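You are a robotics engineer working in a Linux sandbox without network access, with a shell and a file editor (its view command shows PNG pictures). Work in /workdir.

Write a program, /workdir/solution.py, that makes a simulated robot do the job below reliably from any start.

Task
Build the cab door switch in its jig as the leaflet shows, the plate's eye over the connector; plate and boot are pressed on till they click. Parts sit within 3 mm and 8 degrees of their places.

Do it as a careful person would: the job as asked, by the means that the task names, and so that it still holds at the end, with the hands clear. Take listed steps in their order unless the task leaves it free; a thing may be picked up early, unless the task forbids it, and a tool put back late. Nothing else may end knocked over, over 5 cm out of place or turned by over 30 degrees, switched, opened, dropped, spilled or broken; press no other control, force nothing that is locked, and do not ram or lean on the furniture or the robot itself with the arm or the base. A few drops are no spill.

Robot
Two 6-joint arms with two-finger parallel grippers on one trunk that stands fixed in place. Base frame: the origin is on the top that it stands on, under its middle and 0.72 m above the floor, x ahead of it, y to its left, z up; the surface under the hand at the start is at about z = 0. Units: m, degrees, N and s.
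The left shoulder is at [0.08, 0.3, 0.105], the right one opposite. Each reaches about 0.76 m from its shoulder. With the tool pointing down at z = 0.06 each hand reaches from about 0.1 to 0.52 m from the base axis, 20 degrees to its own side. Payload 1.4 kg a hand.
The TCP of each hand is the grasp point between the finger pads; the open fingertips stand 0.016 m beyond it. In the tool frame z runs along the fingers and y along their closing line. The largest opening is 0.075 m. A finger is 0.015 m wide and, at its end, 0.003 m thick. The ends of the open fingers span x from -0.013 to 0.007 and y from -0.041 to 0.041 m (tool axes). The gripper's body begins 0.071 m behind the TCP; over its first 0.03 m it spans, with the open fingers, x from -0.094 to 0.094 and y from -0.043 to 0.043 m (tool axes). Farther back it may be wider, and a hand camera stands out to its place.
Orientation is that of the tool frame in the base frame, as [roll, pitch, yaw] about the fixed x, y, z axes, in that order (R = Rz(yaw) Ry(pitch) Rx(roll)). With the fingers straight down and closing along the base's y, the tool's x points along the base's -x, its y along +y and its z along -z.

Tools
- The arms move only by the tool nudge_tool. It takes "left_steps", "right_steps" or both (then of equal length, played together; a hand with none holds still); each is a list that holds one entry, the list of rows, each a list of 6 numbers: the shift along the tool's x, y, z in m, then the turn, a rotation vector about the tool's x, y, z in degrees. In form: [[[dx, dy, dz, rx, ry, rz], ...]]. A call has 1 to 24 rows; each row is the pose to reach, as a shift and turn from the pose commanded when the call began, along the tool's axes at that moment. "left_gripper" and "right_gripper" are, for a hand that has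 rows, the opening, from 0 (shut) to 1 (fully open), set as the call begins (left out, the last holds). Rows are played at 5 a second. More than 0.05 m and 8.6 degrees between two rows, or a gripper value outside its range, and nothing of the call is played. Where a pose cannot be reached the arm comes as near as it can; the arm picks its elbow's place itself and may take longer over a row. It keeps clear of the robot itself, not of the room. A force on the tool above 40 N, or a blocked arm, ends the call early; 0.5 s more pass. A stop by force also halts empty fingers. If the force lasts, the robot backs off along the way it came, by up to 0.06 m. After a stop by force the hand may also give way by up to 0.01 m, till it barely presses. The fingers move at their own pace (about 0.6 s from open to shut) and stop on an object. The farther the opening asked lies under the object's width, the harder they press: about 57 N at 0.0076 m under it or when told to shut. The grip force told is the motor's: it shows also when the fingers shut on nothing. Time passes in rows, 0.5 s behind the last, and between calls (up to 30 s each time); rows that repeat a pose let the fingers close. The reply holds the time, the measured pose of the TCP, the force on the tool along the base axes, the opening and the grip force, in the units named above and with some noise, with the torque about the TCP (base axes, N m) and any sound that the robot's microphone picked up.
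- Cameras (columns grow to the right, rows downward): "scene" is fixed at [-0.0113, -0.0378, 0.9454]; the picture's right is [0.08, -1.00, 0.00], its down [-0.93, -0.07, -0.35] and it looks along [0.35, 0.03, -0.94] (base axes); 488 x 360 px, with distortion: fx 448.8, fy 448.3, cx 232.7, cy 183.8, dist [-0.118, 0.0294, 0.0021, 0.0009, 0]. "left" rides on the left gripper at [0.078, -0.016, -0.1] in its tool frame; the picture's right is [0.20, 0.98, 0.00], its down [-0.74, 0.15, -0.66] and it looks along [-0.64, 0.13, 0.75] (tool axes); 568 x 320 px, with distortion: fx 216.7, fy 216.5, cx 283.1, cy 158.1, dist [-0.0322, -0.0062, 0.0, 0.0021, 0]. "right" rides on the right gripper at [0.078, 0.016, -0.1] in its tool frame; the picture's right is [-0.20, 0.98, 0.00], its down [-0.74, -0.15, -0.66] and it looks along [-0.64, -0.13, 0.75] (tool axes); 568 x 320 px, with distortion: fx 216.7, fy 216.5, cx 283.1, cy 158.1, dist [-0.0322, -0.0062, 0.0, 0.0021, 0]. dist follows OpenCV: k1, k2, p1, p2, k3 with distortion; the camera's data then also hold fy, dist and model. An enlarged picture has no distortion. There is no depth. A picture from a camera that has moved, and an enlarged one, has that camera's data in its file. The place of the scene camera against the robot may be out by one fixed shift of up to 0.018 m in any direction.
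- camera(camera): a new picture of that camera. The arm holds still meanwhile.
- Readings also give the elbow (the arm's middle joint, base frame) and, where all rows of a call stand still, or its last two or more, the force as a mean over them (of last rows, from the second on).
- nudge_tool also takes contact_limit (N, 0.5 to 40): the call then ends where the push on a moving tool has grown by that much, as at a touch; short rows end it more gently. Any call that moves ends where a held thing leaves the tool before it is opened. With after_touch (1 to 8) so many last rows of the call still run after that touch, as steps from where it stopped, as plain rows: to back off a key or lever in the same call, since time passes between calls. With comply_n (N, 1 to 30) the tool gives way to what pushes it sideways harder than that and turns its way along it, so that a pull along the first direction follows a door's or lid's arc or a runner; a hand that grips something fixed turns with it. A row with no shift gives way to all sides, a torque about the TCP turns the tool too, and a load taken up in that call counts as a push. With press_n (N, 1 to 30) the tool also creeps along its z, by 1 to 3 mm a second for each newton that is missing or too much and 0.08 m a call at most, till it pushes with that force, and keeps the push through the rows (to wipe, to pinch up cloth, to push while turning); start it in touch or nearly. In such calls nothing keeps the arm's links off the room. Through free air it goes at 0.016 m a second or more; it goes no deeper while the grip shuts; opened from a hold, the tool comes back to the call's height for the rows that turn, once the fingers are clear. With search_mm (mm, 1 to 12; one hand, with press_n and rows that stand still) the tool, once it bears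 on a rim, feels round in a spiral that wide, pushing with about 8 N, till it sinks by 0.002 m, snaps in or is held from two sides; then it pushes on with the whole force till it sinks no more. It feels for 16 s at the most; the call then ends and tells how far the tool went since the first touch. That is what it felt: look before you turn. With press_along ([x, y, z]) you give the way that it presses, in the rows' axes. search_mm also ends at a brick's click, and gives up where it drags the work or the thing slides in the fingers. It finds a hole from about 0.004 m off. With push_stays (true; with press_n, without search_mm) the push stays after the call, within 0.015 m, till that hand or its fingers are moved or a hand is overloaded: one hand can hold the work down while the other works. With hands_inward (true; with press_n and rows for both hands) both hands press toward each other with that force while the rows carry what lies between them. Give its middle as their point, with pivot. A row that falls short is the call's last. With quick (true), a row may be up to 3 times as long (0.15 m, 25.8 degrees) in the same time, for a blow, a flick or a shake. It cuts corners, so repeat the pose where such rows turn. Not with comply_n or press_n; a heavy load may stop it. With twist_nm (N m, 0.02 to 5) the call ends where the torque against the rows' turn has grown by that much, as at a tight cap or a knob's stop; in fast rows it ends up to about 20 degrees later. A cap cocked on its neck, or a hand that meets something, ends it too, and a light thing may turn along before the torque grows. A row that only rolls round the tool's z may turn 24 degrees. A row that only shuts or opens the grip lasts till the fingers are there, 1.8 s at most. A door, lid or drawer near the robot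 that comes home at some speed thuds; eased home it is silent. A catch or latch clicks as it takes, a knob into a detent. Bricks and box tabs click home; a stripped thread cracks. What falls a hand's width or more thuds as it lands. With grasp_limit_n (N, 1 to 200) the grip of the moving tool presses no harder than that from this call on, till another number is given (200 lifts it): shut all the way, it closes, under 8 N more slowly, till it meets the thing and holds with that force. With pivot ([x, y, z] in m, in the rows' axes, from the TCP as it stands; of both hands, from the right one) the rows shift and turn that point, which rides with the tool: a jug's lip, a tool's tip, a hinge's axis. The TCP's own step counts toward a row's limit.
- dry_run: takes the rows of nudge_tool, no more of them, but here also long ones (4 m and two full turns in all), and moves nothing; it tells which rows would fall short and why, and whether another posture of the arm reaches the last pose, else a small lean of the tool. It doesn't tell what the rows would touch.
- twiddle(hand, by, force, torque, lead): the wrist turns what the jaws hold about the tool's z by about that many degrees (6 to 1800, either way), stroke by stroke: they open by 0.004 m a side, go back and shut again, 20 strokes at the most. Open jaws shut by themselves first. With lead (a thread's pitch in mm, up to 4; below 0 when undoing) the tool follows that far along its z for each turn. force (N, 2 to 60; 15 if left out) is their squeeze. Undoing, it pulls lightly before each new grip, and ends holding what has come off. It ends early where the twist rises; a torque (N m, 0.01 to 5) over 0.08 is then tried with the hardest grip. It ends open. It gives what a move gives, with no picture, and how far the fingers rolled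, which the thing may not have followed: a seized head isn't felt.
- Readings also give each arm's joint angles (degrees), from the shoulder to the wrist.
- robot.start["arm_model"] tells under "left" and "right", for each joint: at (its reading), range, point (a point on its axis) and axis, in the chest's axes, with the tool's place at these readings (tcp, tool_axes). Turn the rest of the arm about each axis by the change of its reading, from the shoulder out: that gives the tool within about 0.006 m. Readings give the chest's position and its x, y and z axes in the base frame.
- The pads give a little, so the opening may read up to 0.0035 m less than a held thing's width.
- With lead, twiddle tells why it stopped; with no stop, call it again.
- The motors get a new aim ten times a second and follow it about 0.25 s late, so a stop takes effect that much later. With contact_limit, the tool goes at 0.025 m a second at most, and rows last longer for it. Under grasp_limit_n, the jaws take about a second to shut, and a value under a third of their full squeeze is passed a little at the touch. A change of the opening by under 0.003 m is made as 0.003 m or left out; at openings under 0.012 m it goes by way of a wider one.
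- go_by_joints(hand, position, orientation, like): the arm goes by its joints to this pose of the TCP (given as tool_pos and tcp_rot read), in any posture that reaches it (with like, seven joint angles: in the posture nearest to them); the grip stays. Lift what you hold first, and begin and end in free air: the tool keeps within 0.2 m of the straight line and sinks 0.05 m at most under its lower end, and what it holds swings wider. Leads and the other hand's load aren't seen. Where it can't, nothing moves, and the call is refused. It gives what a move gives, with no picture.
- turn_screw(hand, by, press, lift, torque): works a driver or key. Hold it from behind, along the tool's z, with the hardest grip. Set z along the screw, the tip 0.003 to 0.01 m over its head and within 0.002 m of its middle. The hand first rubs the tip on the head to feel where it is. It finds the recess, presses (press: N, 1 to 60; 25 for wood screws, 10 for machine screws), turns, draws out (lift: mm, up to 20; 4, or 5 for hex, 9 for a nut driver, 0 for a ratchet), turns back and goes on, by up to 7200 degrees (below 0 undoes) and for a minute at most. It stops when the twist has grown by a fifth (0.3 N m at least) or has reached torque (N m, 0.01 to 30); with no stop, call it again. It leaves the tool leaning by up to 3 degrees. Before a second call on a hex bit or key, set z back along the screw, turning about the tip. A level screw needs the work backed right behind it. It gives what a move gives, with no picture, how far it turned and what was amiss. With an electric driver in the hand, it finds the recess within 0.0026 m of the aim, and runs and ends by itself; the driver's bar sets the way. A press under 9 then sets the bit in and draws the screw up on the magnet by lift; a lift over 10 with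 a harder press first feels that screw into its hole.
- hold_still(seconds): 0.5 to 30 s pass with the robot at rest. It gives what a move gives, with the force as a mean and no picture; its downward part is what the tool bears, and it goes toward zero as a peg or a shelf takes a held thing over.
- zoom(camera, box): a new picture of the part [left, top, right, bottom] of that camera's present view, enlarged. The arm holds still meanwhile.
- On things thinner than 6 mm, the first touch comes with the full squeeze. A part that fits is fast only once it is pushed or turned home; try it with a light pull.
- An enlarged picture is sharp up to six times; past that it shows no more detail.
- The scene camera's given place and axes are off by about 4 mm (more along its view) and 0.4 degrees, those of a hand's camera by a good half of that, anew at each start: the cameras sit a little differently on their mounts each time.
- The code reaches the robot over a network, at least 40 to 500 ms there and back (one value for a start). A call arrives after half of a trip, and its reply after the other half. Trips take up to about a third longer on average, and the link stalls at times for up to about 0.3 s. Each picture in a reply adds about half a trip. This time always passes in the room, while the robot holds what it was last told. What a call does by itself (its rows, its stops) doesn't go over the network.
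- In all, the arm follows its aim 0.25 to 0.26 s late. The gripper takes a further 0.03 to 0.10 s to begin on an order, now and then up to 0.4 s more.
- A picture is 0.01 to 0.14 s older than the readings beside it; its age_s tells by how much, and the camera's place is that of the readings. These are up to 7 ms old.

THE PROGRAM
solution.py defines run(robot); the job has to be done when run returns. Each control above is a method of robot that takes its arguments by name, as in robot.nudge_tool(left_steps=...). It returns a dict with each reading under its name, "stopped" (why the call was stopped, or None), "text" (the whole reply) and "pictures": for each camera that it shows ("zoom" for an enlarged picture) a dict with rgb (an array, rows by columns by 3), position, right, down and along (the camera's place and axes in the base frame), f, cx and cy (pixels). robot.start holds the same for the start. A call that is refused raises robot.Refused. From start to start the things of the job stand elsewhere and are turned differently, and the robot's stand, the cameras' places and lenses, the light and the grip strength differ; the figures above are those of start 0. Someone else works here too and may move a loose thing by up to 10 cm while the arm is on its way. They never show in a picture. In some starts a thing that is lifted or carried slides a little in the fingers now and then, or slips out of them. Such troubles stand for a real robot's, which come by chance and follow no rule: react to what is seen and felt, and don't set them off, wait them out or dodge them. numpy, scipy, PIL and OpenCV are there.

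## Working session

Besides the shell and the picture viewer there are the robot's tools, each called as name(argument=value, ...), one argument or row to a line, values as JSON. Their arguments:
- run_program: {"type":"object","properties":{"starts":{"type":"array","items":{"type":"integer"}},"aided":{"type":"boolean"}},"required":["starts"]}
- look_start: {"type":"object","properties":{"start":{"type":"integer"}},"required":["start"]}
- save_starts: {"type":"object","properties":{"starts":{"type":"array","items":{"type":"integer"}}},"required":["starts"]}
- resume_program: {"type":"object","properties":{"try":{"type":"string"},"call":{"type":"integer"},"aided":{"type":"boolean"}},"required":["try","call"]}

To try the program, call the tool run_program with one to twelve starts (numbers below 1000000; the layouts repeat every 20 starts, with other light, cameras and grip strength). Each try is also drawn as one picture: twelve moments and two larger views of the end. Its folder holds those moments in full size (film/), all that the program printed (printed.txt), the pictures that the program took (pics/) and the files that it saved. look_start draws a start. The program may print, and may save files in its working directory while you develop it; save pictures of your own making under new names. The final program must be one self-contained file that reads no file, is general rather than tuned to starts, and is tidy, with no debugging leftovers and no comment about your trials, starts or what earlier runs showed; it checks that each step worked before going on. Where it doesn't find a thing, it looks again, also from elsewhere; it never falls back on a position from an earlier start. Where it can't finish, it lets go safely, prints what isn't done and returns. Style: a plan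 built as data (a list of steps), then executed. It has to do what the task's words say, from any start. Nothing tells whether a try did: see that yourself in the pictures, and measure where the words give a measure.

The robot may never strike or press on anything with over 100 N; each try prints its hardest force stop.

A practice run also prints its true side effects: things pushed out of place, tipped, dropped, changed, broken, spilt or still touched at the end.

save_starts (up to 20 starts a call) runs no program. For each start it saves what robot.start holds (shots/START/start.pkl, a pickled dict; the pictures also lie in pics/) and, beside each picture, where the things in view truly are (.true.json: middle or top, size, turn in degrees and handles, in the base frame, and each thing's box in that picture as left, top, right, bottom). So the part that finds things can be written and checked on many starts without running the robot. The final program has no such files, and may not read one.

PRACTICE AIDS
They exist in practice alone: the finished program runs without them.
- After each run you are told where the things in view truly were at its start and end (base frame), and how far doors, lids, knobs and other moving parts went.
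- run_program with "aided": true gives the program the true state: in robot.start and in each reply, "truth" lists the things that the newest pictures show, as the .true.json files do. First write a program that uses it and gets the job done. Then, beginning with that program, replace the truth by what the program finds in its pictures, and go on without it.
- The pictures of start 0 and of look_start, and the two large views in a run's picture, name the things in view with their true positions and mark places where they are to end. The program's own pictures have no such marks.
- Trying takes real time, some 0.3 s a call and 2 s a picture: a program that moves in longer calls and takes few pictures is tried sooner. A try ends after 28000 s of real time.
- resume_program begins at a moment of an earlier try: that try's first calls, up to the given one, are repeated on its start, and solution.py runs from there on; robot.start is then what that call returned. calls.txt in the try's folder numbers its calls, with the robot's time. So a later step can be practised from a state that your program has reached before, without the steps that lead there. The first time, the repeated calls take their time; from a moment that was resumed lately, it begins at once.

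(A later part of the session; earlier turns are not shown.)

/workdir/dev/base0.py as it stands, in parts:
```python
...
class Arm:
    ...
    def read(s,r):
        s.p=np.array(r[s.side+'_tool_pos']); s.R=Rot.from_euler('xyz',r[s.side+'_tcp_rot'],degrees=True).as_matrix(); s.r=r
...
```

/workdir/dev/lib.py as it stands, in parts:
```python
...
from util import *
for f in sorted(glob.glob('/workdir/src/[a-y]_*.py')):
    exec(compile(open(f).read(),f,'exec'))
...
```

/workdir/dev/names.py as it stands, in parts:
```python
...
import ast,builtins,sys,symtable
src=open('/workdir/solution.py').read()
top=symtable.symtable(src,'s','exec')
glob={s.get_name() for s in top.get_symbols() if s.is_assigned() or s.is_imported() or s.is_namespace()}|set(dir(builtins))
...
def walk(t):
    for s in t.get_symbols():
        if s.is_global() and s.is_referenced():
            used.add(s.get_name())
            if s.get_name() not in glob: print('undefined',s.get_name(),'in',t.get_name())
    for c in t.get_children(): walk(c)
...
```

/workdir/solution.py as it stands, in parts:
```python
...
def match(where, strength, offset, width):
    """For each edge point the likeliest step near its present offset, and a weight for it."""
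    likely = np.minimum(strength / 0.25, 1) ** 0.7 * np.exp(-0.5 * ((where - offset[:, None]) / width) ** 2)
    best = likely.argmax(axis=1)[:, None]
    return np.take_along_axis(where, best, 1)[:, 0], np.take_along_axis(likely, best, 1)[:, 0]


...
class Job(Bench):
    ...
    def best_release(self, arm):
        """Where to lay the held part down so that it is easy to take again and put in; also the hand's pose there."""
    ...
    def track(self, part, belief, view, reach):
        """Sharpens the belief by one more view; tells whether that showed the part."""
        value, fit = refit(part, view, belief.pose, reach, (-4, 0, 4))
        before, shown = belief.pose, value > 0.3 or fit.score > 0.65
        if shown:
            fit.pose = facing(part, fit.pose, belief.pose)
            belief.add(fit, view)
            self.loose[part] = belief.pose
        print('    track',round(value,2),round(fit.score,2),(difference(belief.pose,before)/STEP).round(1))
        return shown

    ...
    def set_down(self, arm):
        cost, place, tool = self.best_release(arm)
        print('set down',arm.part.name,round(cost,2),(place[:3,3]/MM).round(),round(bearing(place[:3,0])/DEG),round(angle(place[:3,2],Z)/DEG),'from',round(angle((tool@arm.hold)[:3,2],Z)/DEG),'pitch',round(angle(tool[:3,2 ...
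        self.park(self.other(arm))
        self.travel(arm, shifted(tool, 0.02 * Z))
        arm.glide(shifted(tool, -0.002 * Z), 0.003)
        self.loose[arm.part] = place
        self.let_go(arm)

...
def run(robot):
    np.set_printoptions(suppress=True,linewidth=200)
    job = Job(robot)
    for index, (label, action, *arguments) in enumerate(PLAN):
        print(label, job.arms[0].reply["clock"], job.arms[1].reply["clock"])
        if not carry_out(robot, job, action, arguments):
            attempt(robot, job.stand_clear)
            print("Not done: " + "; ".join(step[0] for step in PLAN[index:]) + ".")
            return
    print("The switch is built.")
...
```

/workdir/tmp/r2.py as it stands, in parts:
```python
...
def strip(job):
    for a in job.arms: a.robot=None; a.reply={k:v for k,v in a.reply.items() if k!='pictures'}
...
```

```bash
cd /workdir; cat src/e_arm.py
```

```text
# ---------------------------------------------------------------- the arms

JOINTS = [0, 1, 3, 4, 5, 6]
APPROACH = np.array([1, 1, 1, -1, 1, 1])
RUN_UP = np.array([1.0, 1.8, 1.5, 1.5, 1.5, 1.5]) * DEG
EASE = (1, 1, 0.6, 0.3, 0.15, 0.05, 0)
DRAG = np.array([0.15, 0.57, 0.2, 0.2, 0.3, 0.25]) * DEG
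STIFFNESS = np.array([80, 80, 80, 10, 10, 10])
TIP = 16 * MM
NO_POINTS = np.zeros((0, 3))
# Balls that fill the left arm: link (upper arm, forearm, wrist, hand), middle in its axes, and radius, in mm.
BALLS = np.array([
    (0, -21, -5, 15, 55), (0, 32, 4, 5, 59), (0, 98, 0, 0, 39), (0, 150, 0, 0, 38), (0, 200, 0, 0, 40), (0, 258, 0, 0, 48),
    (1, 44, -10, 30, 49), (1, 100, 2, 29, 31), (1, 146, 4, 21, 32), (1, 203, 0, 12, 39), (1, 255, -3, -3, 47),
    (2, 79, 3, 32, 34), (2, 107, 0, 23, 32),
    (3, -46, 0, -151, 32), (3, -93, -7, -96, 9), (3, -97, 46, -61, 1), (3, -88, -55, -71, 7), (3, -39, 37, -72, 4),
    (3, -42, -42, -83, 7), (3, 0, 36, -74, 6), (3, 6, -30, -69, 3), (3, 86, -17, -110, 9), (3, 26, -9, -115, 5),
    (3, 3, 48, -22, 8), (3, -4, -39, -29, 18), (3, -11, 0, -4, 9)])
LINKS, RADII = BALLS[:, 0], BALLS[:, 4] * MM
FOOT = np.array([86, 208, 48]) * MM    # the inner front top corner of the box round the left arm's foot
ROOM = 16 * MM                         # the robot does not come nearer than this to itself


class Trouble(Exception):
    """Something did not go as planned. It uses up so many of a step's attempts."""
    attempts = 1


class Lost(Trouble):
    """A search of the whole bench has not found a part."""
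    attempts = 4


class Slip(Trouble):
    """A part has left the fingers near a place."""

    def __init__(self, part, place):
        super().__init__(f"the {part.name} has slipped out of the fingers")
        self.place = place


def shortfall(shares):
    """Grows as any of the shares falls below one."""
    return np.square(np.maximum(1 - np.asarray(shares), 0)).sum()


def camera_pose(picture):
    u, _, v = np.linalg.svd(np.c_[picture["right"], picture["down"], picture["along"]])
    return pose(picture["position"], u @ v)


class Arm:
    """One arm. Joint vectors are in the motors' readings; poses are true ones, as far as known.

    offsets and shift are the errors of the readings, and fix is the shift as a recent look at the
    jig has put it right. aim is what the motors were last told, and drag the part of it that friction takes up.
    part is what the hand holds, hold its pose in the tool frame and span the opening at which it
    was taken. heard_click stays set from a click till it is cleared.
    """

    def __init__(self, robot, side):
        self.robot, self.side = robot, side
        self.sign = 1 if side == "left" else -1
        start = robot.start
        model, chest = start["arm_model"][side], np.array(start["chest position"])
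        self.axes = unit(np.array(model["axis"])[JOINTS])
        self.points = np.array(model["point"])[JOINTS] + chest
        self.zero = np.array(model["at"])[JOINTS] * DEG
        self.limits = np.array(model["range"])[JOINTS].T * DEG
        u, _, v = np.linalg.svd(np.array(model["tool_axes"]).T)
        self.home = pose(model["tcp"] + chest, u @ v)
        self.base = self.points[0] * [1, 1, 0]
        self.offsets = np.zeros(6)
        self.shift = self.fix = np.eye(4)
        self.take(start)
        self.aim, self.drag = self.joints, np.zeros(6)
        self.lens = start["pictures"][side]
        self.mount = inv(self.forward(self.joints)) @ camera_pose(self.lens)
        self.parked = pose([0.22, 0.335 * self.sign, 0.135], hand_axes(0))
        self.parked_balls = self.balls(self.nearest(self.parked))
        self.mishaps = []     # tool poses at which something has gone wrong
        self.knows_fingers = False
        self.sightings = []
        self.part, self.hold, self.span = None, np.eye(4), 0.0
        self.heard_click = False

    @property
    def carried(self):
        return self.tool @ self.hold

    @property
    def load(self):
        """The corners of what the hand holds, in the tool frame."""
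        return NO_POINTS if self.part is None else apply(self.hold, self.part.shape.corners)

    # Kinematics

    def chain(self, joints):
        """The tool's pose, and each joint's axis and place."""
        T, axes, points = np.eye(4), [], []
        for axis, point, swing in zip(self.axes, self.points, joints - self.zero):
            axes.append(T[:3, :3] @ axis)
            points.append(T[:3, :3] @ point + T[:3, 3])
            R = turn(axis * swing)
            T = T @ pose(point - R @ point, R)
        return T @ self.home, np.array(axes), np.array(points)

    def forward(self, joints):
        return self.chain(joints)[0]

    def jacobian(self, joints):
        T, axes, points = self.chain(joints)
        return np.c_[np.cross(axes, T[:3, 3] - points), axes].T

    def balls(self, joints):
        T, axes, points = self.chain(joints)
        frames = [pose(points[k], axes_along(np.cross(points[k + 1] - points[k], axes[k]), axes[k])) for k in (1, 2, 3)] + [T]
        return np.vstack([apply(frame, BALLS[LINKS == k, 1:4] * [MM, self.sign * MM, MM]) for k, frame in enumerate(frames)])

    def room(self, joints, opening, others):
        """How far the arm stays from itself, from the camera post and the feet, and from each set of other balls."""
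        balls, hand = self.balls(joints), apply(self.forward(joints), hand_points(round(opening / MM)))
        own, *across = (cdist(balls, centres) - RADII - RADII[:, None] for centres in (balls, *others))
        post = np.hypot(balls[:, 0] - 0.049 + 0.46 * balls[:, 2], balls[:, 1]) - 0.027 - RADII
        feet = np.linalg.norm(np.maximum((np.abs(hand) - FOOT) * [1, -1, 1], 0), axis=1)
        return np.array([own[LINKS > 1][:, LINKS == 0].min(), post.min(), feet.min(), *(gaps.min() for gaps in across)])

    def nearest(self, tool, joints=None):
        """The joint angles that bring the tool nearest to a pose, its place counting most."""
        if joints is None:
            joints = self.zero.copy()
            joints[0] += self.axes[0, 2] * bearing(apply(tool, [-0.045, 0, -0.13]) - self.base)
            joints[5] += self.axes[5, 2] * wrap(bearing(tool[:3, 1]) - bearing(self.forward(joints)[:3, 1]))
        goal, weights = inv(self.fix) @ tool, np.repeat([1, 0.1], 3)
        low, high = self.limits + [[DEG], [-DEG]]
        for _ in range(20):
            joints = np.clip(joints, low, high)
            J = self.jacobian(joints + self.offsets) * weights[:, None]
            miss = difference(goal, self.forward(joints + self.offsets)) * weights
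            pull = J.T @ miss
            J = J * ~((joints <= low) & (pull < 0) | (joints >= high) & (pull > 0))
            step = np.linalg.solve(J.T @ J + (1e-6 + miss @ miss) * np.eye(6), J.T @ miss)
            if np.abs(step).max() < 1e-4:
                break
            joints = joints + step * min(1, 0.5 / np.abs(step).max())
        return np.clip(joints, low, high)

    def tool_at(self, joints):
        return self.fix @ self.forward(joints + self.offsets)

    @property
    def tool(self):
        return self.tool_at(self.joints)

    def joints_for(self, tool):
        """The joint angles for a tool pose, or None where it is out of reach."""
        joints = self.nearest(tool)
        miss = difference(self.tool_at(joints), tool) / STEP
        return joints if np.abs(miss).max() < 0.3 else None

    def strain(self, joints):
        """Grows as joints near their ends, as the arm stretches and as the elbow swings out to the side."""
        room = np.minimum(joints - self.limits[0], self.limits[1] - joints) / (np.array([10, 10, 10, 4, 28, 10]) * DEG)
        elbow = self.chain(joints)[2][2]
        return shortfall([*room, joints[2] / (50 * DEG)]) + 4 * shortfall([(0.4 + elbow[1]) / 0.04])

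    # Moving

    def take(self, reply):
        self.reply = reply
        read = pose(reply[self.side + "_tool_pos"],
                    Rotation.from_euler("xyz", reply[self.side + "_tcp_rot"], degrees=True).as_matrix())
        rough = np.array(reply[self.side + "_joint angles"])[JOINTS] * DEG
        J, miss = self.jacobian(rough) / STEP[:, None], difference(read, self.forward(rough)) / STEP
        self.joints = rough + np.linalg.solve(J.T @ J + np.eye(6) / DEG ** 2, J.T @ miss)
        self.opening = max(reply[self.side + "_opening"], 0)
        self.force = np.array(reply[self.side + "_contact_force"])

    def rows(self, aims):
        """Joint aims as the robot takes them; a turn goes on past a half turn rather than jumping round."""
        back, rows = inv(self.forward(self.aim)), [np.zeros(6)]
        for aim in aims:
            row = difference(back @ self.forward(aim), np.eye(4)) / np.repeat([1, DEG], 3)
            if np.linalg.norm(row - rows[-1]) > 180:
                row[3:] -= 360 * unit(row[3:])
            rows.append(row)
        return {self.side + "_steps": [np.array(rows[1:]).tolist()]}

    def objection(self, path):
        """What the robot has against a path of joint angles, or None."""
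        text = self.robot.dry_run(**self.rows(path[::-(len(path) // 25 + 1)][::-1]))["text"]
        if "fall short" in text: print('   dry',self.side,text[text.find('('):][:130])
        return text if "fall short" in text else None

    def play(self, aims, opening=None, **options):
        """Sends joint aims as rows, and tells whether all of them were played."""
        if opening is not None:
            options[self.side + "_gripper"] = float(np.clip(opening / 0.075, 0, 1))
        for start in range(0, len(aims), 24):
            chunk = aims[start:start + 24]
            reply = self.robot.nudge_tool(**self.rows(chunk), **options)
            self.take(reply)
            said = reply["text"].lower()
            self.heard_click |= "snap" in said or "click" in said
            self.aim = chunk[-1]
            if reply["stopped"] or "short by" in said:
                print('   !!',self.side,reply["stopped"],said[said.find('row'):][:120] if 'short by' in said else '')
                self.aim, self.drag = self.joints, np.zeros(6)
                if "held thing left" in said:
                    self.lose_hold()
                return False
        return True

    def check_hold(self):
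        if self.part is not None and self.opening < 0.55 * self.span:
            self.lose_hold()

    def lose_hold(self):
        part, self.part = self.part, None
        if part is not None:
            raise Slip(part, (self.tool @ self.hold)[:3, 3])

    def spaced(self, waypoints):
        """Joint aims through the waypoints, within the joints' ranges and no farther apart than a row may be."""
        aims, last = [], self.aim
        for goal in waypoints:
            goal = np.clip(goal, *(self.limits + [[0.3 * DEG], [-0.3 * DEG]]))
            steps = [self.jacobian(joints) @ (goal - last) for joints in (last, goal)]
            length = max(max(np.linalg.norm(s[:3]) / 0.03, np.linalg.norm(s[3:]) / (7 * DEG)) for s in steps)
            aims += list(np.linspace(last, goal, int(length) + 2)[1:])
            last = goal
        return aims

    def line(self, goal, joints, stride=0.02):
        """Joint angles along a straight line from where the joints put the tool."""
        start = self.tool_at(joints)
        step, path = difference(goal, start), []
        count = int(max(np.linalg.norm(step[:3]) / stride, np.linalg.norm(step[3:]) / (6 * DEG))) + 1
        for k in range(count):
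            joints = self.nearest(moved(start, step * (k + 1) / count), joints)
            path.append(joints)
        return path

    def land(self, joints, which=np.ones(6), by=(), **options):
        """Runs the chosen joints up to their angles from the usual side, so that friction acts as foreseen."""
        goal = np.where(which, joints + APPROACH * DRAG, self.aim - self.drag)
        self.drag = which * APPROACH * DRAG
        if self.play(self.spaced([*by, *(goal - share * which * APPROACH * RUN_UP for share in EASE)]), **options):
            self.aim = self.aim - 0.4 * which * np.clip(joints - self.joints, -2 * DEG, 2 * DEG)
        self.check_hold()

    def follow(self, path, **options):
        """Moves the joints along a short path from where they are, allowing for friction."""
        rest = self.aim - self.drag - self.joints
        self.drag = DRAG * np.clip((path[-1] - self.joints) / (0.15 * DEG), -1, 1)
        self.play(self.spaced([joints + rest + self.drag for joints in path]), **options)
        self.check_hold()

    def glide(self, goal, stride=0.006, **options):
        self.follow(self.line(goal, self.joints, stride), **options)

    def lowered(self, joints, height):
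        """The joints with the shoulder alone turned till the held part is at a height."""
        joints = joints.copy()
        for _ in range(3):
            here, there = ((self.tool_at(joints + step * np.eye(6)[1]) @ self.hold)[2, 3] for step in (0, 0.01))
            joints[1] += 0.01 * (height - here) / (there - here)
        return joints

    def press(self, point, most, travel):
        """Pushes straight down on a point ever harder, till something clicks or gives way, and eases off again."""
        start, rest = self.tool, self.aim
        force = np.r_[-Z, np.cross(point - start[:3, 3], -Z)]
        give = self.jacobian(self.joints).T @ force / STIFFNESS
        for push in np.arange(0, most, 4.0):
            if self.heard_click or start[2, 3] - self.tool[2, 3] > travel:
                break
            if not self.play(self.spaced([rest + (push + more) * give for more in (2, 4, 4)])):
                break
            print('    press',push+4,self.force,((self.tool[:3,3]-start[:3,3])/MM).round(1),self.heard_click)
        self.drag = np.zeros(6)
        self.play(self.spaced(np.linspace(self.aim, self.joints, 5)[1:]))

    def grip(self, opening, force=200):
        self.play([self.aim] * 2, opening, grasp_limit_n=force)

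    # Seeing

    def blocker(self):
        return hand_shape(round(self.opening / MM)), self.tool, 0.8 * MM

    def picture(self, box):
        reply = self.robot.zoom(camera=self.side, box=[float(b) for b in box])
        return View(reply["pictures"]["zoom"], self.tool @ self.mount, [self.blocker()])

    def unseen(self, tool, points, blockers):
        """The share of the points that the camera would not show with the open hand at a pose."""
        view = View(self.lens, tool @ self.mount, [(hand_shape(75), tool, 5 * MM), *blockers])
        return (~view.open_to(points)).sum() / max(len(points), 1)

    def look_at(self, points, margin=0.008):
        """An enlarged picture that holds the points."""
        p = apply(inv(self.tool @ self.mount), points)
        size = np.array(self.lens["rgb"].shape[1::-1], float)
        pixels = [self.lens["cx"], self.lens["cy"]] + self.lens["f"] * p[:, :2] / np.maximum(p[:, 2:], 0.03)
        pad = self.lens["f"] * margin / max(p[:, 2].mean(), 0.03)
        low, high = np.clip([pixels.min(axis=0) - pad, pixels.max(axis=0) + pad], 0, size)
        half = size * np.clip(((high - low) / size).max(), 1 / 6, 1) / 2
        centre = np.clip((low + high) / 2, half, size - half)
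        return self.picture([*(centre - half), *(centre + half)])

    def find_own_fingers(self):
        """Corrects the camera's mount by where the fingers show."""
        fingers = hand_shape(round(self.opening / MM))
        view = self.look_at(apply(self.tool, fingers.edges[fingers.edges[:, 0, 2] > -0.03, 0]))
        view.camera, view.blockers = self.mount, []
        spread = [3 * MM] * 3 + [0.15 * DEG] * 3
        fits = [fit_shape(fingers, [view], pose(x * X), spread, (6, 4, 2, 1, 0.6), np.eye(4)) for x in (-0.005, 0, 0.005)]
        best = max(fits, key=lambda fit: fit.score)
        if best.score > 0.5:
            self.mount = inv(best.pose) @ self.mount
        return best.score > 0.5
```

```bash
cd /workdir; cat > dev/final.py <<'E'
import glob,re,ast
s=''.join(open(f).read() for f in sorted(glob.glob('/workdir/src/[a-y]_*.py')))
out=[]
for l in s.split('\n'):
    t=l.strip()
    if t.startswith("print('") or re.match(r"if .*: print\('",t) or t.startswith('np.set_printoptions'): continue
    out.append(l)
s='\n'.join(out)
def sub(a,b):
    global s
    assert s.count(a)==1,(a,s.count(a)); s=s.replace(a,b)
sub('print(label, job.arms[0].reply["clock"], job.arms[1].reply["clock"])','print(label)')
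sub('before, shown = belief.pose, value > 0.3 or fit.score > 0.65','shown = value > 0.3 or fit.score > 0.65')
sub('cost, place, tool = self.best_release(arm)','_, place, tool = self.best_release(arm)')
ast.parse(s)
open('/workdir/solution.py','w').write(s)
open('/workdir/tmp/final_last.py','w').write(s)
print(len(s.split('\n')),'lines')
E
python3 dev/final.py; grep -n "print(" solution.py; python3 -m pyflakes solution.py 2>&1 | head; cat dev/names.py; python3 dev/names.py 2>&1 | tail; awk 'length>135' solution.py | wc -l; awk '{ if (length>m) m=length } END {print m}' solution.py
```

```text
2184 lines
2156:        print(f"  {trouble}")
2178:        print(label)
2181:            print("Not done: " + "; ".join(step[0] for step in PLAN[index:]) + ".")
2183:    print("The switch is built.")
python3.13: No module named pyflakes
# crude undefined-name check
import ast,builtins,sys,symtable
src=open('/workdir/solution.py').read()
top=symtable.symtable(src,'s','exec')
glob={s.get_name() for s in top.get_symbols() if s.is_assigned() or s.is_imported() or s.is_namespace()}|set(dir(builtins))
used=set()
def walk(t):
    for s in t.get_symbols():
        if s.is_global() and s.is_referenced():
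            used.add(s.get_name())
            if s.get_name() not in glob: print('undefined',s.get_name(),'in',t.get_name())
    for c in t.get_children(): walk(c)
walk(top)
for s in top.get_symbols():
    if s.is_referenced(): used.add(s.get_name())
print('unused globals',[s.get_name() for s in top.get_symbols() if s.get_name() not in used])
tree=ast.parse(src)
attrs={n.attr for n in ast.walk(tree) if isinstance(n,ast.Attribute)}
defs={n.name for c in ast.walk(tree) if isinstance(c,ast.ClassDef) for n in c.body if isinstance(n,ast.FunctionDef)}
print('unused methods',defs-attrs)
stored={n.attr for n in ast.walk(tree) if isinstance(n,ast.Attribute) and isinstance(n.ctx,ast.Store)}
selfs={n.attr for n in ast.walk(tree) if isinstance(n,ast.Attribute) and isinstance(n.value,ast.Name) and n.value.id in('self','arm','other','job','part','view')}
fields={n.target.id for c in ast.walk(tree) if isinstance(c,ast.ClassDef) for n in c.body if isinstance(n,ast.AnnAssign)}
print('unknown attrs',selfs-defs-stored-fields)
unused globals ['run']
unused methods set()
unknown attrs set()
4
139
```

```bash
cd /workdir; cat >> dev/names.py <<'E'
for f in ast.walk(tree):
    if isinstance(f,ast.FunctionDef):
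        st={n.id for n in ast.walk(f) if isinstance(n,ast.Name) and isinstance(n.ctx,ast.Store)}|{a.arg for a in f.args.args}
        ld={n.id for n in ast.walk(f) if isinstance(n,ast.Name) and isinstance(n.ctx,ast.Load)}
        u=st-ld-{'_','self'}
        if u: print('unused local',f.name,u)
loaded={n.attr for n in ast.walk(tree) if isinstance(n,ast.Attribute) and isinstance(n.ctx,ast.Load)}
print('unread attrs',(stored|fields)-loaded)
E
python3 dev/names.py
```

```text
unused globals ['run']
unused methods set()
unknown attrs set()
unread attrs set()
```

run_program(
  starts=[300,301,302,303,304,305,306,307,308,309],
)

```text
start 300: the program ran to its end; ended at 432 s after 274 calls; force stops 0; side effects: none; picture: runs/038_start300/film.png
truly, at the start (base frame, m): brown switch housing middle [0.293, -0.046, 0.018], turned -62.0 degrees; coil spring middle [0.441, 0.177, 0.013], turned -111.0 degrees; white plunger middle [0.44, 0.074, 0.015], turned -130.0 degrees; steel switch plate middle [0.186, -0.009, 0.006], turned -108.0 degrees; black rubber boot middle [0.169, -0.113, 0.011], turned -22.0 degrees; boot tip middle [0.388, 0.31, 0.018], slid to 0.0 (shut 0.0, open 0.004); grey switch cover middle [0.401, 0.306, 0.008], turned -16.0 degrees; boot tip middle [0.378, 0.38, 0.018], slid to 0.0 (shut 0.0, open 0.004); grey switch cover middle [0.392, 0.381, 0.008], turned 6.0 degrees; grey switch cover middle [0.291, 0.308, 0.008], turned 11.0 degrees; small kit board middle [0.338, 0.195, 0.011], turned -90.0 degrees; grey switch cover middle [0.282, 0.373, 0.008], turned -10.0 degrees; red thumb screw middle [0.418, 0.49, 0.024], turned -90.0 degrees; red thumb screw middle [0.418, 0.53, 0.024], turned -90.0 degrees; screw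 holder middle [0.418, 0.55, 0.008], turned -90.0 degrees; red thumb screw middle [0.418, 0.57, 0.024], turned -90.0 degrees
truly, at the end (base frame, m): brown switch housing middle [0.318, 0.062, 0.03], turned -90.0 degrees; coil spring middle [0.318, 0.069, 0.031], turned -60.0 degrees; white plunger middle [0.318, 0.07, 0.052], turned -86.0 degrees; steel switch plate middle [0.317, 0.052, 0.047], turned -91.0 degrees; black rubber boot middle [0.318, 0.07, 0.061], turned 17.0 degrees; grey switch cover middle [0.282, 0.373, 0.008], turned -10.0 degrees; grey switch cover middle [0.291, 0.308, 0.008], turned 11.0 degrees; boot tip middle [0.378, 0.38, 0.018], slid to 0.0 (shut 0.0, open 0.004); boot tip middle [0.388, 0.31, 0.018], slid to 0.0 (shut 0.0, open 0.004); grey switch cover middle [0.392, 0.381, 0.008], turned 6.0 degrees; small kit board middle [0.338, 0.195, 0.011], turned -90.0 degrees; grey switch cover middle [0.401, 0.306, 0.008], turned -16.0 degrees; red thumb screw middle [0.418, 0.49, 0.024], turned -90.0 degrees; red thumb screw middle [0.418, 0.53, 0.024], turned -90.0 degrees; screw holder middle [0.418, 0.55, 0.008], turned -90.0 degrees; red thumb screw middle [0.418, 0.57, 0.024], turned -90.0 degrees
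truly, parts that move: boot tip slides from 0 (shut) to 4 (open) mm: 0 at the start, 0 to 0 on the way, 0 at the end
find the jig
measure the arms against the jig
find the parts
put the housing into the pocket
put the spring into the bore
put the plunger on the spring
put the plate on, its eye over the connector
press the plate till it clicks
put the boot on
press the boot till it clicks
take the hands away
The switch is built.

start 301: the program ran to its end; ended at 621 s after 318 calls; force stops 0; side effects: none; picture: runs/038_start301/film.png
truly, at the start (base frame, m): brown switch housing middle [0.428, 0.032, 0.018], turned 155.0 degrees; coil spring middle [0.444, 0.199, 0.013], turned 51.0 degrees; white plunger middle [0.351, -0.123, 0.015], turned 57.0 degrees; steel switch plate middle [0.304, 0.185, 0.009], turned 45.0 degrees; black rubber boot middle [0.364, -0.178, 0.011], turned 117.0 degrees; boot tip middle [0.388, 0.31, 0.018], slid to 0.0 (shut 0.0, open 0.004); grey switch cover middle [0.401, 0.306, 0.008], turned -16.0 degrees; boot tip middle [0.378, 0.38, 0.018], slid to 0.0 (shut 0.0, open 0.004); grey switch cover middle [0.392, 0.381, 0.008], turned 6.0 degrees; small kit board middle [0.335, 0.228, 0.011], turned -75.0 degrees; grey switch cover middle [0.291, 0.308, 0.008], turned 11.0 degrees; grey switch cover middle [0.282, 0.373, 0.008], turned -10.0 degrees; red thumb screw middle [0.418, 0.49, 0.024], turned -90.0 degrees; red thumb screw middle [0.418, 0.53, 0.024], turned -90.0 degrees; screw holder middle [0.418, 0.55, 0.008], turned -90.0 degrees; red thumb screw middle [0.418, 0.57, 0.024], turned -90.0 degrees
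truly, at the end (base frame, m): brown switch housing middle [0.318, 0.062, 0.03], turned -90.0 degrees; coil spring middle [0.318, 0.069, 0.031], turned 35.0 degrees; steel switch plate middle [0.317, 0.052, 0.047], turned -90.0 degrees; black rubber boot middle [0.318, 0.07, 0.061], turned 159.0 degrees; grey switch cover middle [0.282, 0.373, 0.008], turned -10.0 degrees; grey switch cover middle [0.291, 0.308, 0.008], turned 11.0 degrees; small kit board middle [0.335, 0.228, 0.011], turned -75.0 degrees; boot tip middle [0.378, 0.38, 0.018], slid to 0.0 (shut 0.0, open 0.004); boot tip middle [0.388, 0.31, 0.018], slid to 0.0 (shut 0.0, open 0.004); grey switch cover middle [0.392, 0.381, 0.008], turned 6.0 degrees; grey switch cover middle [0.401, 0.306, 0.008], turned -16.0 degrees; red thumb screw middle [0.418, 0.49, 0.024], turned -90.0 degrees; red thumb screw middle [0.418, 0.53, 0.024], turned -90.0 degrees; screw holder middle [0.418, 0.55, 0.008], turned -90.0 degrees; red thumb screw middle [0.418, 0.57, 0.024], turned -90.0 degrees; leaflet middle [0.587, 0.55, 0.133], turned -90.0 degrees
truly, parts that move: boot tip slides from 0 (shut) to 4 (open) mm: 0 at the start, 0 to 0 on the way, 0 at the end
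find the jig
measure the arms against the jig
find the parts
put the housing into the pocket
put the spring into the bore
put the plunger on the spring
put the plate on, its eye over the connector
press the plate till it clicks
put the boot on
press the boot till it clicks
take the hands away
The switch is built.

start 302: the program ran to its end; ended at 446 s after 269 calls; force stops 0; side effects: none; picture: runs/038_start302/film.png
truly, at the start (base frame, m): brown switch housing middle [0.19, 0.21, 0.018], turned -129.0 degrees; coil spring middle [0.292, -0.096, 0.013], turned 55.0 degrees; white plunger middle [0.242, -0.111, 0.015], turned 25.0 degrees; steel switch plate middle [0.338, 0.216, 0.006], turned -37.0 degrees; black rubber boot middle [0.178, -0.207, 0.011], turned 109.0 degrees; boot tip middle [0.377, 0.268, 0.018], slid to 0.0 (shut 0.0, open 0.004); grey switch cover middle [0.39, 0.266, 0.008], turned -7.0 degrees; boot tip middle [0.328, 0.33, 0.018], slid to 0.0 (shut 0.0, open 0.004); grey switch cover middle [0.342, 0.331, 0.008], turned 6.0 degrees; grey switch cover middle [0.282, 0.251, 0.008], turned 20.0 degrees; red thumb screw middle [0.368, 0.44, 0.024], turned -90.0 degrees; grey switch cover middle [0.232, 0.323, 0.008], turned -10.0 degrees; red thumb screw middle [0.368, 0.48, 0.024], turned -90.0 degrees; boot tip middle [0.218, 0.325, 0.018], slid to 0.0 (shut 0.0, open 0.004); small kit board middle [0.288, 0.145, 0.011], turned -90.0 degrees; screw holder middle [0.368, 0.5, 0.008], turned -90.0 degrees
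truly, at the end (base frame, m): brown switch housing middle [0.268, 0.012, 0.03], turned -91.0 degrees; steel switch plate middle [0.268, 0.002, 0.047], turned -91.0 degrees; black rubber boot middle [0.268, 0.02, 0.061], turned 75.0 degrees; boot tip middle [0.218, 0.325, 0.018], slid to 0.0 (shut 0.0, open 0.004); grey switch cover middle [0.232, 0.323, 0.008], turned -10.0 degrees; boot tip middle [0.328, 0.33, 0.018], slid to 0.0 (shut 0.0, open 0.004); grey switch cover middle [0.282, 0.251, 0.008], turned 20.0 degrees; grey switch cover middle [0.342, 0.331, 0.008], turned 6.0 degrees; boot tip middle [0.377, 0.268, 0.018], slid to 0.0 (shut 0.0, open 0.004); red thumb screw middle [0.368, 0.44, 0.024], turned -90.0 degrees; grey switch cover middle [0.39, 0.266, 0.008], turned -7.0 degrees; red thumb screw middle [0.368, 0.48, 0.024], turned -90.0 degrees; small kit board middle [0.288, 0.145, 0.011], turned -90.0 degrees; screw holder middle [0.368, 0.5, 0.008], turned -90.0 degrees; red thumb screw middle [0.368, 0.52, 0.024], turned -90.0 degrees; leaflet middle [0.537, 0.5, 0.133], turned -90.0 degrees
truly, parts that move: boot tip slides from 0 (shut) to 4 (open) mm: 0 at the start, 0 to 0 on the way, 0 at the end
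find the jig
measure the arms against the jig
find the parts
put the housing into the pocket
put the spring into the bore
put the plunger on the spring
put the plate on, its eye over the connector
press the plate till it clicks
put the boot on
press the boot till it clicks
take the hands away
The switch is built.

start 303: the program ran to its end; ended at 480 s after 318 calls; force stops 0; side effects: none; picture: runs/038_start303/film.png
truly, at the start (base frame, m): brown switch housing middle [0.104, -0.161, 0.018], turned 130.0 degrees; coil spring middle [0.278, -0.192, 0.013], turned 153.0 degrees; white plunger middle [0.194, 0.053, 0.015], turned 66.0 degrees; steel switch plate middle [0.256, -0.105, 0.009], turned 131.0 degrees; black rubber boot middle [0.214, -0.003, 0.011], turned -14.0 degrees; red thumb screw middle [0.418, 0.34, 0.024], turned -90.0 degrees; red thumb screw middle [0.418, 0.38, 0.024], turned -90.0 degrees; boot tip middle [0.378, 0.23, 0.018], slid to 0.0 (shut 0.0, open 0.004); grey switch cover middle [0.392, 0.231, 0.008], turned 6.0 degrees; red thumb screw middle [0.418, 0.42, 0.024], turned -90.0 degrees; screw holder middle [0.418, 0.4, 0.008], turned -90.0 degrees; boot tip middle [0.388, 0.16, 0.018], slid to 0.0 (shut 0.0, open 0.004); grey switch cover middle [0.401, 0.156, 0.008], turned -16.0 degrees; grey switch cover middle [0.282, 0.223, 0.008], turned -10.0 degrees; leaflet middle [0.587, 0.4, 0.133], turned -90.0 degrees; leaflet middle [0.571, -0.126, 0.133], turned -91.0 degrees
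truly, at the end (base frame, m): brown switch housing middle [0.318, -0.088, 0.03], turned -90.0 degrees; steel switch plate middle [0.318, -0.098, 0.047], turned -90.0 degrees; black rubber boot middle [0.318, -0.08, 0.061], turned -45.0 degrees; grey switch cover middle [0.282, 0.223, 0.008], turned -10.0 degrees; boot tip middle [0.378, 0.23, 0.018], slid to 0.0 (shut 0.0, open 0.004); red thumb screw middle [0.418, 0.34, 0.024], turned -90.0 degrees; red thumb screw middle [0.418, 0.38, 0.024], turned -90.0 degrees; grey switch cover middle [0.291, 0.158, 0.008], turned 11.0 degrees; grey switch cover middle [0.392, 0.231, 0.008], turned 6.0 degrees; red thumb screw middle [0.418, 0.42, 0.024], turned -90.0 degrees; screw holder middle [0.418, 0.4, 0.008], turned -90.0 degrees; boot tip middle [0.388, 0.16, 0.018], slid to 0.0 (shut 0.0, open 0.004); grey switch cover middle [0.401, 0.156, 0.008], turned -16.0 degrees; blue door switch middle [0.277, 0.591, 0.018], turned -90.0 degrees; switch plunger middle [0.321, 0.605, 0.038], slid to 0.0 (shut 0.0, open 0.008); blue door switch middle [0.321, 0.591, 0.018], turned -90.0 degrees
truly, parts that move: boot tip slides from 0 (shut) to 4 (open) mm: 0 at the start, 0 to 0 on the way, 0 at the end; switch plunger slides from 0 (shut) to 8 (open) mm: 0 at the start, 0 to 0 on the way, 0 at the end
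find the jig
measure the arms against the jig
find the parts
put the housing into the pocket
put the spring into the bore
put the plunger on the spring
put the plate on, its eye over the connector
press the plate till it clicks
put the boot on
press the boot till it clicks
take the hands away
The switch is built.

start 304: the program ran to its end; ended at 445 s after 293 calls; force stops 0; side effects: none; picture: runs/038_start304/film.png
truly, at the start (base frame, m): brown switch housing middle [0.113, -0.131, 0.018], turned 14.0 degrees; coil spring middle [0.304, -0.171, 0.013], turned 99.0 degrees; white plunger middle [0.366, -0.25, 0.015], turned 76.0 degrees; steel switch plate middle [0.191, -0.08, 0.006], turned 119.0 degrees; black rubber boot middle [0.265, -0.116, 0.011], turned -80.0 degrees; boot tip middle [0.378, 0.28, 0.018], slid to 0.0 (shut 0.0, open 0.004); grey switch cover middle [0.392, 0.281, 0.008], turned 6.0 degrees; red thumb screw middle [0.418, 0.39, 0.024], turned -90.0 degrees; boot tip middle [0.388, 0.21, 0.018], slid to 0.0 (shut 0.0, open 0.004); grey switch cover middle [0.401, 0.206, 0.008], turned -16.0 degrees; red thumb screw middle [0.418, 0.43, 0.024], turned -90.0 degrees; grey switch cover middle [0.282, 0.273, 0.008], turned -10.0 degrees; grey switch cover middle [0.291, 0.208, 0.008], turned 11.0 degrees; screw holder middle [0.418, 0.45, 0.008], turned -90.0 degrees; red thumb screw middle [0.418, 0.47, 0.024], turned -90.0 degrees; small kit board middle [0.338, 0.095, 0.011], turned -90.0 degrees
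truly, at the end (base frame, m): brown switch housing middle [0.318, -0.038, 0.03], turned -90.0 degrees; steel switch plate middle [0.318, -0.048, 0.047], turned -90.0 degrees; black rubber boot middle [0.318, -0.03, 0.061], turned -64.0 degrees; grey switch cover middle [0.282, 0.273, 0.008], turned -10.0 degrees; grey switch cover middle [0.291, 0.208, 0.008], turned 11.0 degrees; boot tip middle [0.378, 0.28, 0.018], slid to 0.0 (shut 0.0, open 0.004); grey switch cover middle [0.392, 0.281, 0.008], turned 6.0 degrees; red thumb screw middle [0.418, 0.39, 0.024], turned -90.0 degrees; boot tip middle [0.388, 0.21, 0.018], slid to 0.0 (shut 0.0, open 0.004); red thumb screw middle [0.418, 0.43, 0.024], turned -90.0 degrees; grey switch cover middle [0.401, 0.206, 0.008], turned -16.0 degrees; red thumb screw middle [0.418, 0.47, 0.024], turned -90.0 degrees; screw holder middle [0.418, 0.45, 0.008], turned -90.0 degrees; small kit board middle [0.338, 0.095, 0.011], turned -90.0 degrees; blue door switch middle [0.277, 0.641, 0.018], turned -90.0 degrees; blue door switch middle [0.321, 0.641, 0.018], turned -90.0 degrees
truly, parts that move: boot tip slides from 0 (shut) to 4 (open) mm: 0 at the start, 0 to 0 on the way, 0 at the end
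find the jig
measure the arms against the jig
find the parts
put the housing into the pocket
put the spring into the bore
put the plunger on the spring
put the plate on, its eye over the connector
press the plate till it clicks
put the boot on
press the boot till it clicks
take the hands away
The switch is built.

start 305: the program ran to its end; ended at 694 s after 387 calls; force stops 0; side effects: none; picture: runs/038_start305/film.png
truly, at the start (base frame, m): brown switch housing middle [0.368, -0.103, 0.018], turned -93.0 degrees; coil spring middle [0.2, -0.153, 0.013], turned 41.0 degrees; white plunger middle [0.242, -0.219, 0.015], turned 52.0 degrees; steel switch plate middle [0.285, -0.03, 0.013], turned -1.0 degrees; black rubber boot middle [0.125, -0.127, 0.011], turned 109.0 degrees; red thumb screw middle [0.368, 0.34, 0.024], turned -90.0 degrees; red thumb screw middle [0.368, 0.38, 0.024], turned -90.0 degrees; boot tip middle [0.328, 0.23, 0.018], slid to 0.0 (shut 0.0, open 0.004); grey switch cover middle [0.342, 0.231, 0.008], turned 6.0 degrees; red thumb screw middle [0.368, 0.42, 0.024], turned -90.0 degrees; screw holder middle [0.368, 0.4, 0.008], turned -90.0 degrees; leaflet middle [0.537, 0.4, 0.133], turned -90.0 degrees; boot tip middle [0.338, 0.16, 0.018], slid to 0.0 (shut 0.0, open 0.004); grey switch cover middle [0.351, 0.156, 0.008], turned -16.0 degrees; grey switch cover middle [0.241, 0.158, 0.008], turned 11.0 degrees; leaflet middle [0.549, -0.074, 0.133], turned -85.0 degrees
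truly, at the end (base frame, m): brown switch housing middle [0.268, -0.088, 0.03], turned -90.0 degrees; steel switch plate middle [0.268, -0.098, 0.047], turned -90.0 degrees; black rubber boot middle [0.268, -0.08, 0.061], turned 96.0 degrees; red thumb screw middle [0.368, 0.34, 0.024], turned -90.0 degrees; red thumb screw middle [0.368, 0.38, 0.024], turned -90.0 degrees; boot tip middle [0.328, 0.23, 0.018], slid to 0.0 (shut 0.0, open 0.004); red thumb screw middle [0.368, 0.42, 0.024], turned -90.0 degrees; grey switch cover middle [0.342, 0.231, 0.008], turned 6.0 degrees; screw holder middle [0.368, 0.4, 0.008], turned -90.0 degrees; boot tip middle [0.338, 0.16, 0.018], slid to 0.0 (shut 0.0, open 0.004); grey switch cover middle [0.351, 0.156, 0.008], turned -16.0 degrees; blue door switch middle [0.271, 0.591, 0.018], turned -90.0 degrees; switch plunger middle [0.315, 0.605, 0.038], slid to 0.0 (shut 0.0, open 0.008); switch carrier middle [0.293, 0.6, 0.008], turned -90.0 degrees; blue door switch middle [0.315, 0.591, 0.018], turned -90.0 degrees; leaflet middle [0.537, 0.4, 0.133], turned -90.0 degrees
truly, parts that move: boot tip slides from 0 (shut) to 4 (open) mm: 0 at the start, 0 to 0 on the way, 0 at the end; switch plunger slides from 0 (shut) to 8 (open) mm: 0 at the start, 0 to 0 on the way, 0 at the end
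find the jig
measure the arms against the jig
find the parts
put the housing into the pocket
put the spring into the bore
  the spring is no longer under the hand
  the spring is not where it was seen
put the plunger on the spring
put the plate on, its eye over the connector
  the left hand was held up on its way
press the plate till it clicks
put the boot on
press the boot till it clicks
take the hands away
The switch is built.

start 306: the program ran to its end; ended at 765 s after 417 calls; force stops 0; side effects: none; picture: runs/038_start306/film.png
truly, at the start (base frame, m): brown switch housing middle [0.288, -0.07, 0.018], turned -89.0 degrees; coil spring middle [0.336, 0.148, 0.007], turned -177.0 degrees; white plunger middle [0.387, 0.003, 0.015], turned -106.0 degrees; steel switch plate middle [0.207, 0.006, 0.006], turned 92.0 degrees; black rubber boot middle [0.381, -0.101, 0.011], turned -21.0 degrees; boot tip middle [0.388, 0.31, 0.018], slid to 0.0 (shut 0.0, open 0.004); grey switch cover middle [0.401, 0.306, 0.008], turned -16.0 degrees; boot tip middle [0.378, 0.38, 0.018], slid to 0.0 (shut 0.0, open 0.004); grey switch cover middle [0.392, 0.381, 0.008], turned 6.0 degrees; grey switch cover middle [0.291, 0.308, 0.008], turned 11.0 degrees; small kit board middle [0.338, 0.195, 0.011], turned -90.0 degrees; grey switch cover middle [0.282, 0.373, 0.008], turned -10.0 degrees; red thumb screw middle [0.418, 0.49, 0.024], turned -90.0 degrees; red thumb screw middle [0.418, 0.53, 0.024], turned -90.0 degrees; screw holder middle [0.418, 0.55, 0.008], turned -90.0 degrees; red thumb screw middle [0.418, 0.57, 0.024], turned -90.0 degrees
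truly, at the end (base frame, m): brown switch housing middle [0.318, 0.062, 0.03], turned -90.0 degrees; coil spring middle [0.318, 0.07, 0.031], turned 175.0 degrees; white plunger middle [0.318, 0.069, 0.052], turned -84.0 degrees; steel switch plate middle [0.318, 0.052, 0.047], turned -92.0 degrees; black rubber boot middle [0.318, 0.07, 0.061], turned 5.0 degrees; grey switch cover middle [0.291, 0.308, 0.008], turned 11.0 degrees; grey switch cover middle [0.287, 0.382, 0.008], turned -21.0 degrees; boot tip middle [0.378, 0.38, 0.018], slid to 0.0 (shut 0.0, open 0.004); boot tip middle [0.388, 0.31, 0.018], slid to 0.0 (shut 0.0, open 0.004); grey switch cover middle [0.392, 0.381, 0.008], turned 6.0 degrees; small kit board middle [0.338, 0.195, 0.011], turned -90.0 degrees; grey switch cover middle [0.401, 0.306, 0.008], turned -16.0 degrees; red thumb screw middle [0.418, 0.49, 0.024], turned -90.0 degrees; red thumb screw middle [0.418, 0.53, 0.024], turned -90.0 degrees; screw holder middle [0.418, 0.55, 0.008], turned -90.0 degrees; red thumb screw middle [0.418, 0.57, 0.024], turned -90.0 degrees
truly, parts that move: boot tip slides from 0 (shut) to 4 (open) mm: 0 at the start, 0 to 0 on the way, 0 at the end
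find the jig
measure the arms against the jig
find the parts
put the housing into the pocket
put the spring into the bore
  the spring is no longer under the hand
put the plunger on the spring
put the plate on, its eye over the connector
  the plate has slipped out of the fingers
press the plate till it clicks
put the boot on
press the boot till it clicks
take the hands away
The switch is built.

start 307: the program ran to its end; ended at 681 s after 333 calls; force stops 0; side effects: none; picture: runs/038_start307/film.png
truly, at the start (base frame, m): brown switch housing middle [0.351, -0.065, 0.018], turned 75.0 degrees; coil spring middle [0.295, 0.11, 0.013], turned -103.0 degrees; white plunger middle [0.17, -0.136, 0.015], turned 75.0 degrees; steel switch plate middle [0.122, 0.203, 0.015], turned -90.0 degrees; black rubber boot middle [0.084, -0.048, 0.011], turned -33.0 degrees; grey switch cover middle [0.301, 0.306, 0.008], turned -16.0 degrees; boot tip middle [0.288, 0.31, 0.018], slid to 0.0 (shut 0.0, open 0.004); boot tip middle [0.278, 0.38, 0.018], slid to 0.0 (shut 0.0, open 0.004); grey switch cover middle [0.292, 0.381, 0.008], turned 6.0 degrees; grey switch cover middle [0.191, 0.308, 0.008], turned 11.0 degrees; small kit board middle [0.168, 0.176, 0.011], turned -81.0 degrees; leaflet middle [0.501, -0.053, 0.133], turned -89.0 degrees; grey switch cover middle [0.182, 0.373, 0.008], turned -10.0 degrees; boot tip middle [0.168, 0.375, 0.018], slid to 0.0 (shut 0.0, open 0.004); red thumb screw middle [0.318, 0.49, 0.024], turned -90.0 degrees; red thumb screw middle [0.318, 0.53, 0.024], turned -90.0 degrees
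truly, at the end (base frame, m): brown switch housing middle [0.218, 0.062, 0.03], turned -90.0 degrees; steel switch plate middle [0.218, 0.052, 0.047], turned -89.0 degrees; black rubber boot middle [0.218, 0.07, 0.061], turned -61.0 degrees; boot tip middle [0.168, 0.375, 0.018], slid to 0.0 (shut 0.0, open 0.004); boot tip middle [0.278, 0.38, 0.018], slid to 0.0 (shut 0.0, open 0.004); boot tip middle [0.288, 0.31, 0.018], slid to 0.0 (shut 0.0, open 0.004); grey switch cover middle [0.182, 0.373, 0.008], turned -10.0 degrees; grey switch cover middle [0.292, 0.381, 0.008], turned 6.0 degrees; grey switch cover middle [0.301, 0.306, 0.008], turned -16.0 degrees; red thumb screw middle [0.318, 0.49, 0.024], turned -90.0 degrees; small kit board middle [0.169, 0.174, 0.011], turned -81.0 degrees; red thumb screw middle [0.318, 0.53, 0.024], turned -90.0 degrees; screw holder middle [0.318, 0.55, 0.008], turned -90.0 degrees; red thumb screw middle [0.318, 0.57, 0.024], turned -90.0 degrees; leaflet middle [0.487, 0.55, 0.133], turned -90.0 degrees; leaflet middle [0.501, -0.053, 0.133], turned -89.0 degrees
truly, parts that move: boot tip slides from 0 (shut) to 4 (open) mm: 0 at the start, 0 to 0 on the way, 0 at the end
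find the jig
measure the arms against the jig
find the parts
put the housing into the pocket
put the spring into the bore
put the plunger on the spring
  the plunger is not where it was seen
put the plate on, its eye over the connector
  the right hand was held up on its way
press the plate till it clicks
put the boot on
press the boot till it clicks
take the hands away
The switch is built.

start 308: the program ran to its end; ended at 1001 s after 391 calls; force stops 0; side effects: none; picture: runs/038_start308/film.png
truly, at the start (base frame, m): brown switch housing middle [0.132, -0.221, 0.018], turned -50.0 degrees; coil spring middle [0.277, -0.191, 0.013], turned -92.0 degrees; white plunger middle [0.194, 0.122, 0.015], turned -78.0 degrees; steel switch plate middle [0.162, 0.016, 0.006], turned 130.0 degrees; black rubber boot middle [0.32, -0.301, 0.011], turned -77.0 degrees; boot tip middle [0.328, 0.28, 0.018], slid to 0.0 (shut 0.0, open 0.004); grey switch cover middle [0.342, 0.281, 0.008], turned 6.0 degrees; red thumb screw middle [0.368, 0.39, 0.024], turned -90.0 degrees; boot tip middle [0.338, 0.21, 0.018], slid to 0.0 (shut 0.0, open 0.004); grey switch cover middle [0.351, 0.206, 0.008], turned -16.0 degrees; red thumb screw middle [0.368, 0.43, 0.024], turned -90.0 degrees; screw holder middle [0.368, 0.45, 0.008], turned -90.0 degrees; red thumb screw middle [0.368, 0.47, 0.024], turned -90.0 degrees; leaflet middle [0.537, 0.45, 0.133], turned -90.0 degrees; grey switch cover middle [0.241, 0.208, 0.008], turned 11.0 degrees; boot tip middle [0.228, 0.205, 0.018], slid to 0.0 (shut 0.0, open 0.004)
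truly, at the end (base frame, m): brown switch housing middle [0.268, -0.038, 0.03], turned -90.0 degrees; coil spring middle [0.268, -0.03, 0.031], turned -60.0 degrees; white plunger middle [0.194, 0.122, 0.015], turned -78.0 degrees; steel switch plate middle [0.162, 0.016, 0.006], turned 130.0 degrees; black rubber boot middle [0.32, -0.301, 0.011], turned -77.0 degrees; grey switch cover middle [0.232, 0.273, 0.008], turned -10.0 degrees; boot tip middle [0.328, 0.28, 0.018], slid to 0.0 (shut 0.0, open 0.004); grey switch cover middle [0.342, 0.281, 0.008], turned 6.0 degrees; red thumb screw middle [0.368, 0.39, 0.024], turned -90.0 degrees; red thumb screw middle [0.368, 0.43, 0.024], turned -90.0 degrees; boot tip middle [0.338, 0.21, 0.018], slid to 0.0 (shut 0.0, open 0.004); grey switch cover middle [0.351, 0.206, 0.008], turned -16.0 degrees; red thumb screw middle [0.368, 0.47, 0.024], turned -90.0 degrees; screw holder middle [0.368, 0.45, 0.008], turned -90.0 degrees; small kit board middle [0.288, 0.095, 0.011], turned -90.0 degrees; leaflet middle [0.537, 0.45, 0.133], turned -90.0 degrees
truly, parts that move: boot tip slides from 0 (shut) to 4 (open) mm: 0 at the start, 0 to 0 on the way, 0 at the end
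find the jig
measure the arms against the jig
find the parts
put the housing into the pocket
put the spring into the bore
put the plunger on the spring
  the plunger is not where it was seen
  the plunger is nowhere to be seen
  the plunger is nowhere to be seen
  the plunger is nowhere to be seen
Not done: put the plunger on the spring; put the plate on, its eye over the connector; press the plate till it clicks; put the boot on; press the boot till it clicks; take the hands away.

start 309: the program ran to its end; ended at 772 s after 467 calls; force stops 0; side effects: none; picture: runs/038_start309/film.png
truly, at the start (base frame, m): brown switch housing middle [0.167, -0.096, 0.018], turned 90.0 degrees; white plunger middle [0.338, 0.066, 0.015], turned 93.0 degrees; steel switch plate middle [0.115, 0.108, 0.006], turned -144.0 degrees; black rubber boot middle [0.314, 0.115, 0.011], turned -169.0 degrees; boot tip middle [0.288, 0.31, 0.018], slid to 0.0 (shut 0.0, open 0.004); grey switch cover middle [0.301, 0.306, 0.008], turned -16.0 degrees; boot tip middle [0.278, 0.38, 0.018], slid to 0.0 (shut 0.0, open 0.004); grey switch cover middle [0.292, 0.381, 0.008], turned 6.0 degrees; leaflet middle [0.488, 0.111, 0.133], turned -92.0 degrees; small kit board middle [0.238, 0.195, 0.011], turned -90.0 degrees; red thumb screw middle [0.318, 0.49, 0.024], turned -90.0 degrees; grey switch cover middle [0.191, 0.308, 0.008], turned 11.0 degrees; grey switch cover middle [0.182, 0.373, 0.008], turned -10.0 degrees; red thumb screw middle [0.318, 0.53, 0.024], turned -90.0 degrees; boot tip middle [0.168, 0.375, 0.018], slid to 0.0 (shut 0.0, open 0.004); leaflet middle [0.492, 0.549, 0.133], turned -89.0 degrees
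truly, at the end (base frame, m): brown switch housing middle [0.218, 0.062, 0.03], turned -90.0 degrees; white plunger middle [0.219, 0.07, 0.052], turned 110.0 degrees; steel switch plate middle [0.218, 0.052, 0.047], turned -91.0 degrees; black rubber boot middle [0.218, 0.07, 0.061], turned -168.0 degrees; boot tip middle [0.178, 0.305, 0.018], slid to 0.0 (shut 0.0, open 0.004); boot tip middle [0.168, 0.375, 0.018], slid to 0.0 (shut 0.0, open 0.004); grey switch cover middle [0.191, 0.308, 0.008], turned 11.0 degrees; boot tip middle [0.288, 0.31, 0.018], slid to 0.0 (shut 0.0, open 0.004); boot tip middle [0.278, 0.38, 0.018], slid to 0.0 (shut 0.0, open 0.004); grey switch cover middle [0.182, 0.373, 0.008], turned -10.0 degrees; grey switch cover middle [0.292, 0.381, 0.008], turned 6.0 degrees; grey switch cover middle [0.301, 0.306, 0.008], turned -16.0 degrees; small kit board middle [0.238, 0.195, 0.011], turned -90.0 degrees; red thumb screw middle [0.318, 0.49, 0.024], turned -90.0 degrees; red thumb screw middle [0.318, 0.53, 0.024], turned -90.0 degrees; screw holder middle [0.318, 0.55, 0.008], turned -90.0 degrees
truly, parts that move: boot tip slides from 0 (shut) to 4 (open) mm: 0 at the start, 0 to 0 on the way, 0 at the end
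find the jig
measure the arms against the jig
find the parts
put the housing into the pocket
put the spring into the bore
  the spring has slipped out of the fingers
  the spring has moved too far in the fingers
  the spring has moved too far in the fingers
  the spring has slipped out of the fingers
  the spring has moved too far in the fingers
put the plunger on the spring
put the plate on, its eye over the connector
press the plate till it clicks
put the boot on
press the boot till it clicks
take the hands away
The switch is built.
```

```bash
cd /workdir; cmp solution.py tmp/final_last.py && echo same; ls runs/038_start308 runs/038_start308/pics | head -40; ls runs/038_start308/pics | wc -l; cat runs/038_start308/printed.txt
```

```text
same
runs/038_start308:
calls.txt
film
film.png
pics
printed.txt
solution.py

runs/038_start308/pics:
000_left.json
000_left.png
000_right.json
000_right.png
000_scene.json
000_scene.png
009_zoom.json
009_zoom.png
010_zoom.json
010_zoom.png
011_zoom.json
011_zoom.png
015_zoom.json
015_zoom.png
016_zoom.json
016_zoom.png
020_zoom.json
020_zoom.png
021_zoom.json
021_zoom.png
030_zoom.json
030_zoom.png
031_zoom.json
031_zoom.png
032_zoom.json
032_zoom.png
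036_zoom.json
036_zoom.png
037_zoom.json
037_zoom.png
041_zoom.json
288
find the jig
measure the arms against the jig
find the parts
put the housing into the pocket
put the spring into the bore
put the plunger on the spring
  the plunger is not where it was seen
  the plunger is nowhere to be seen
  the plunger is nowhere to be seen
  the plunger is nowhere to be seen
Not done: put the plunger on the spring; put the plate on, its eye over the connector; press the plate till it clicks; put the boot on; press the boot till it clicks; take the hands away.
```

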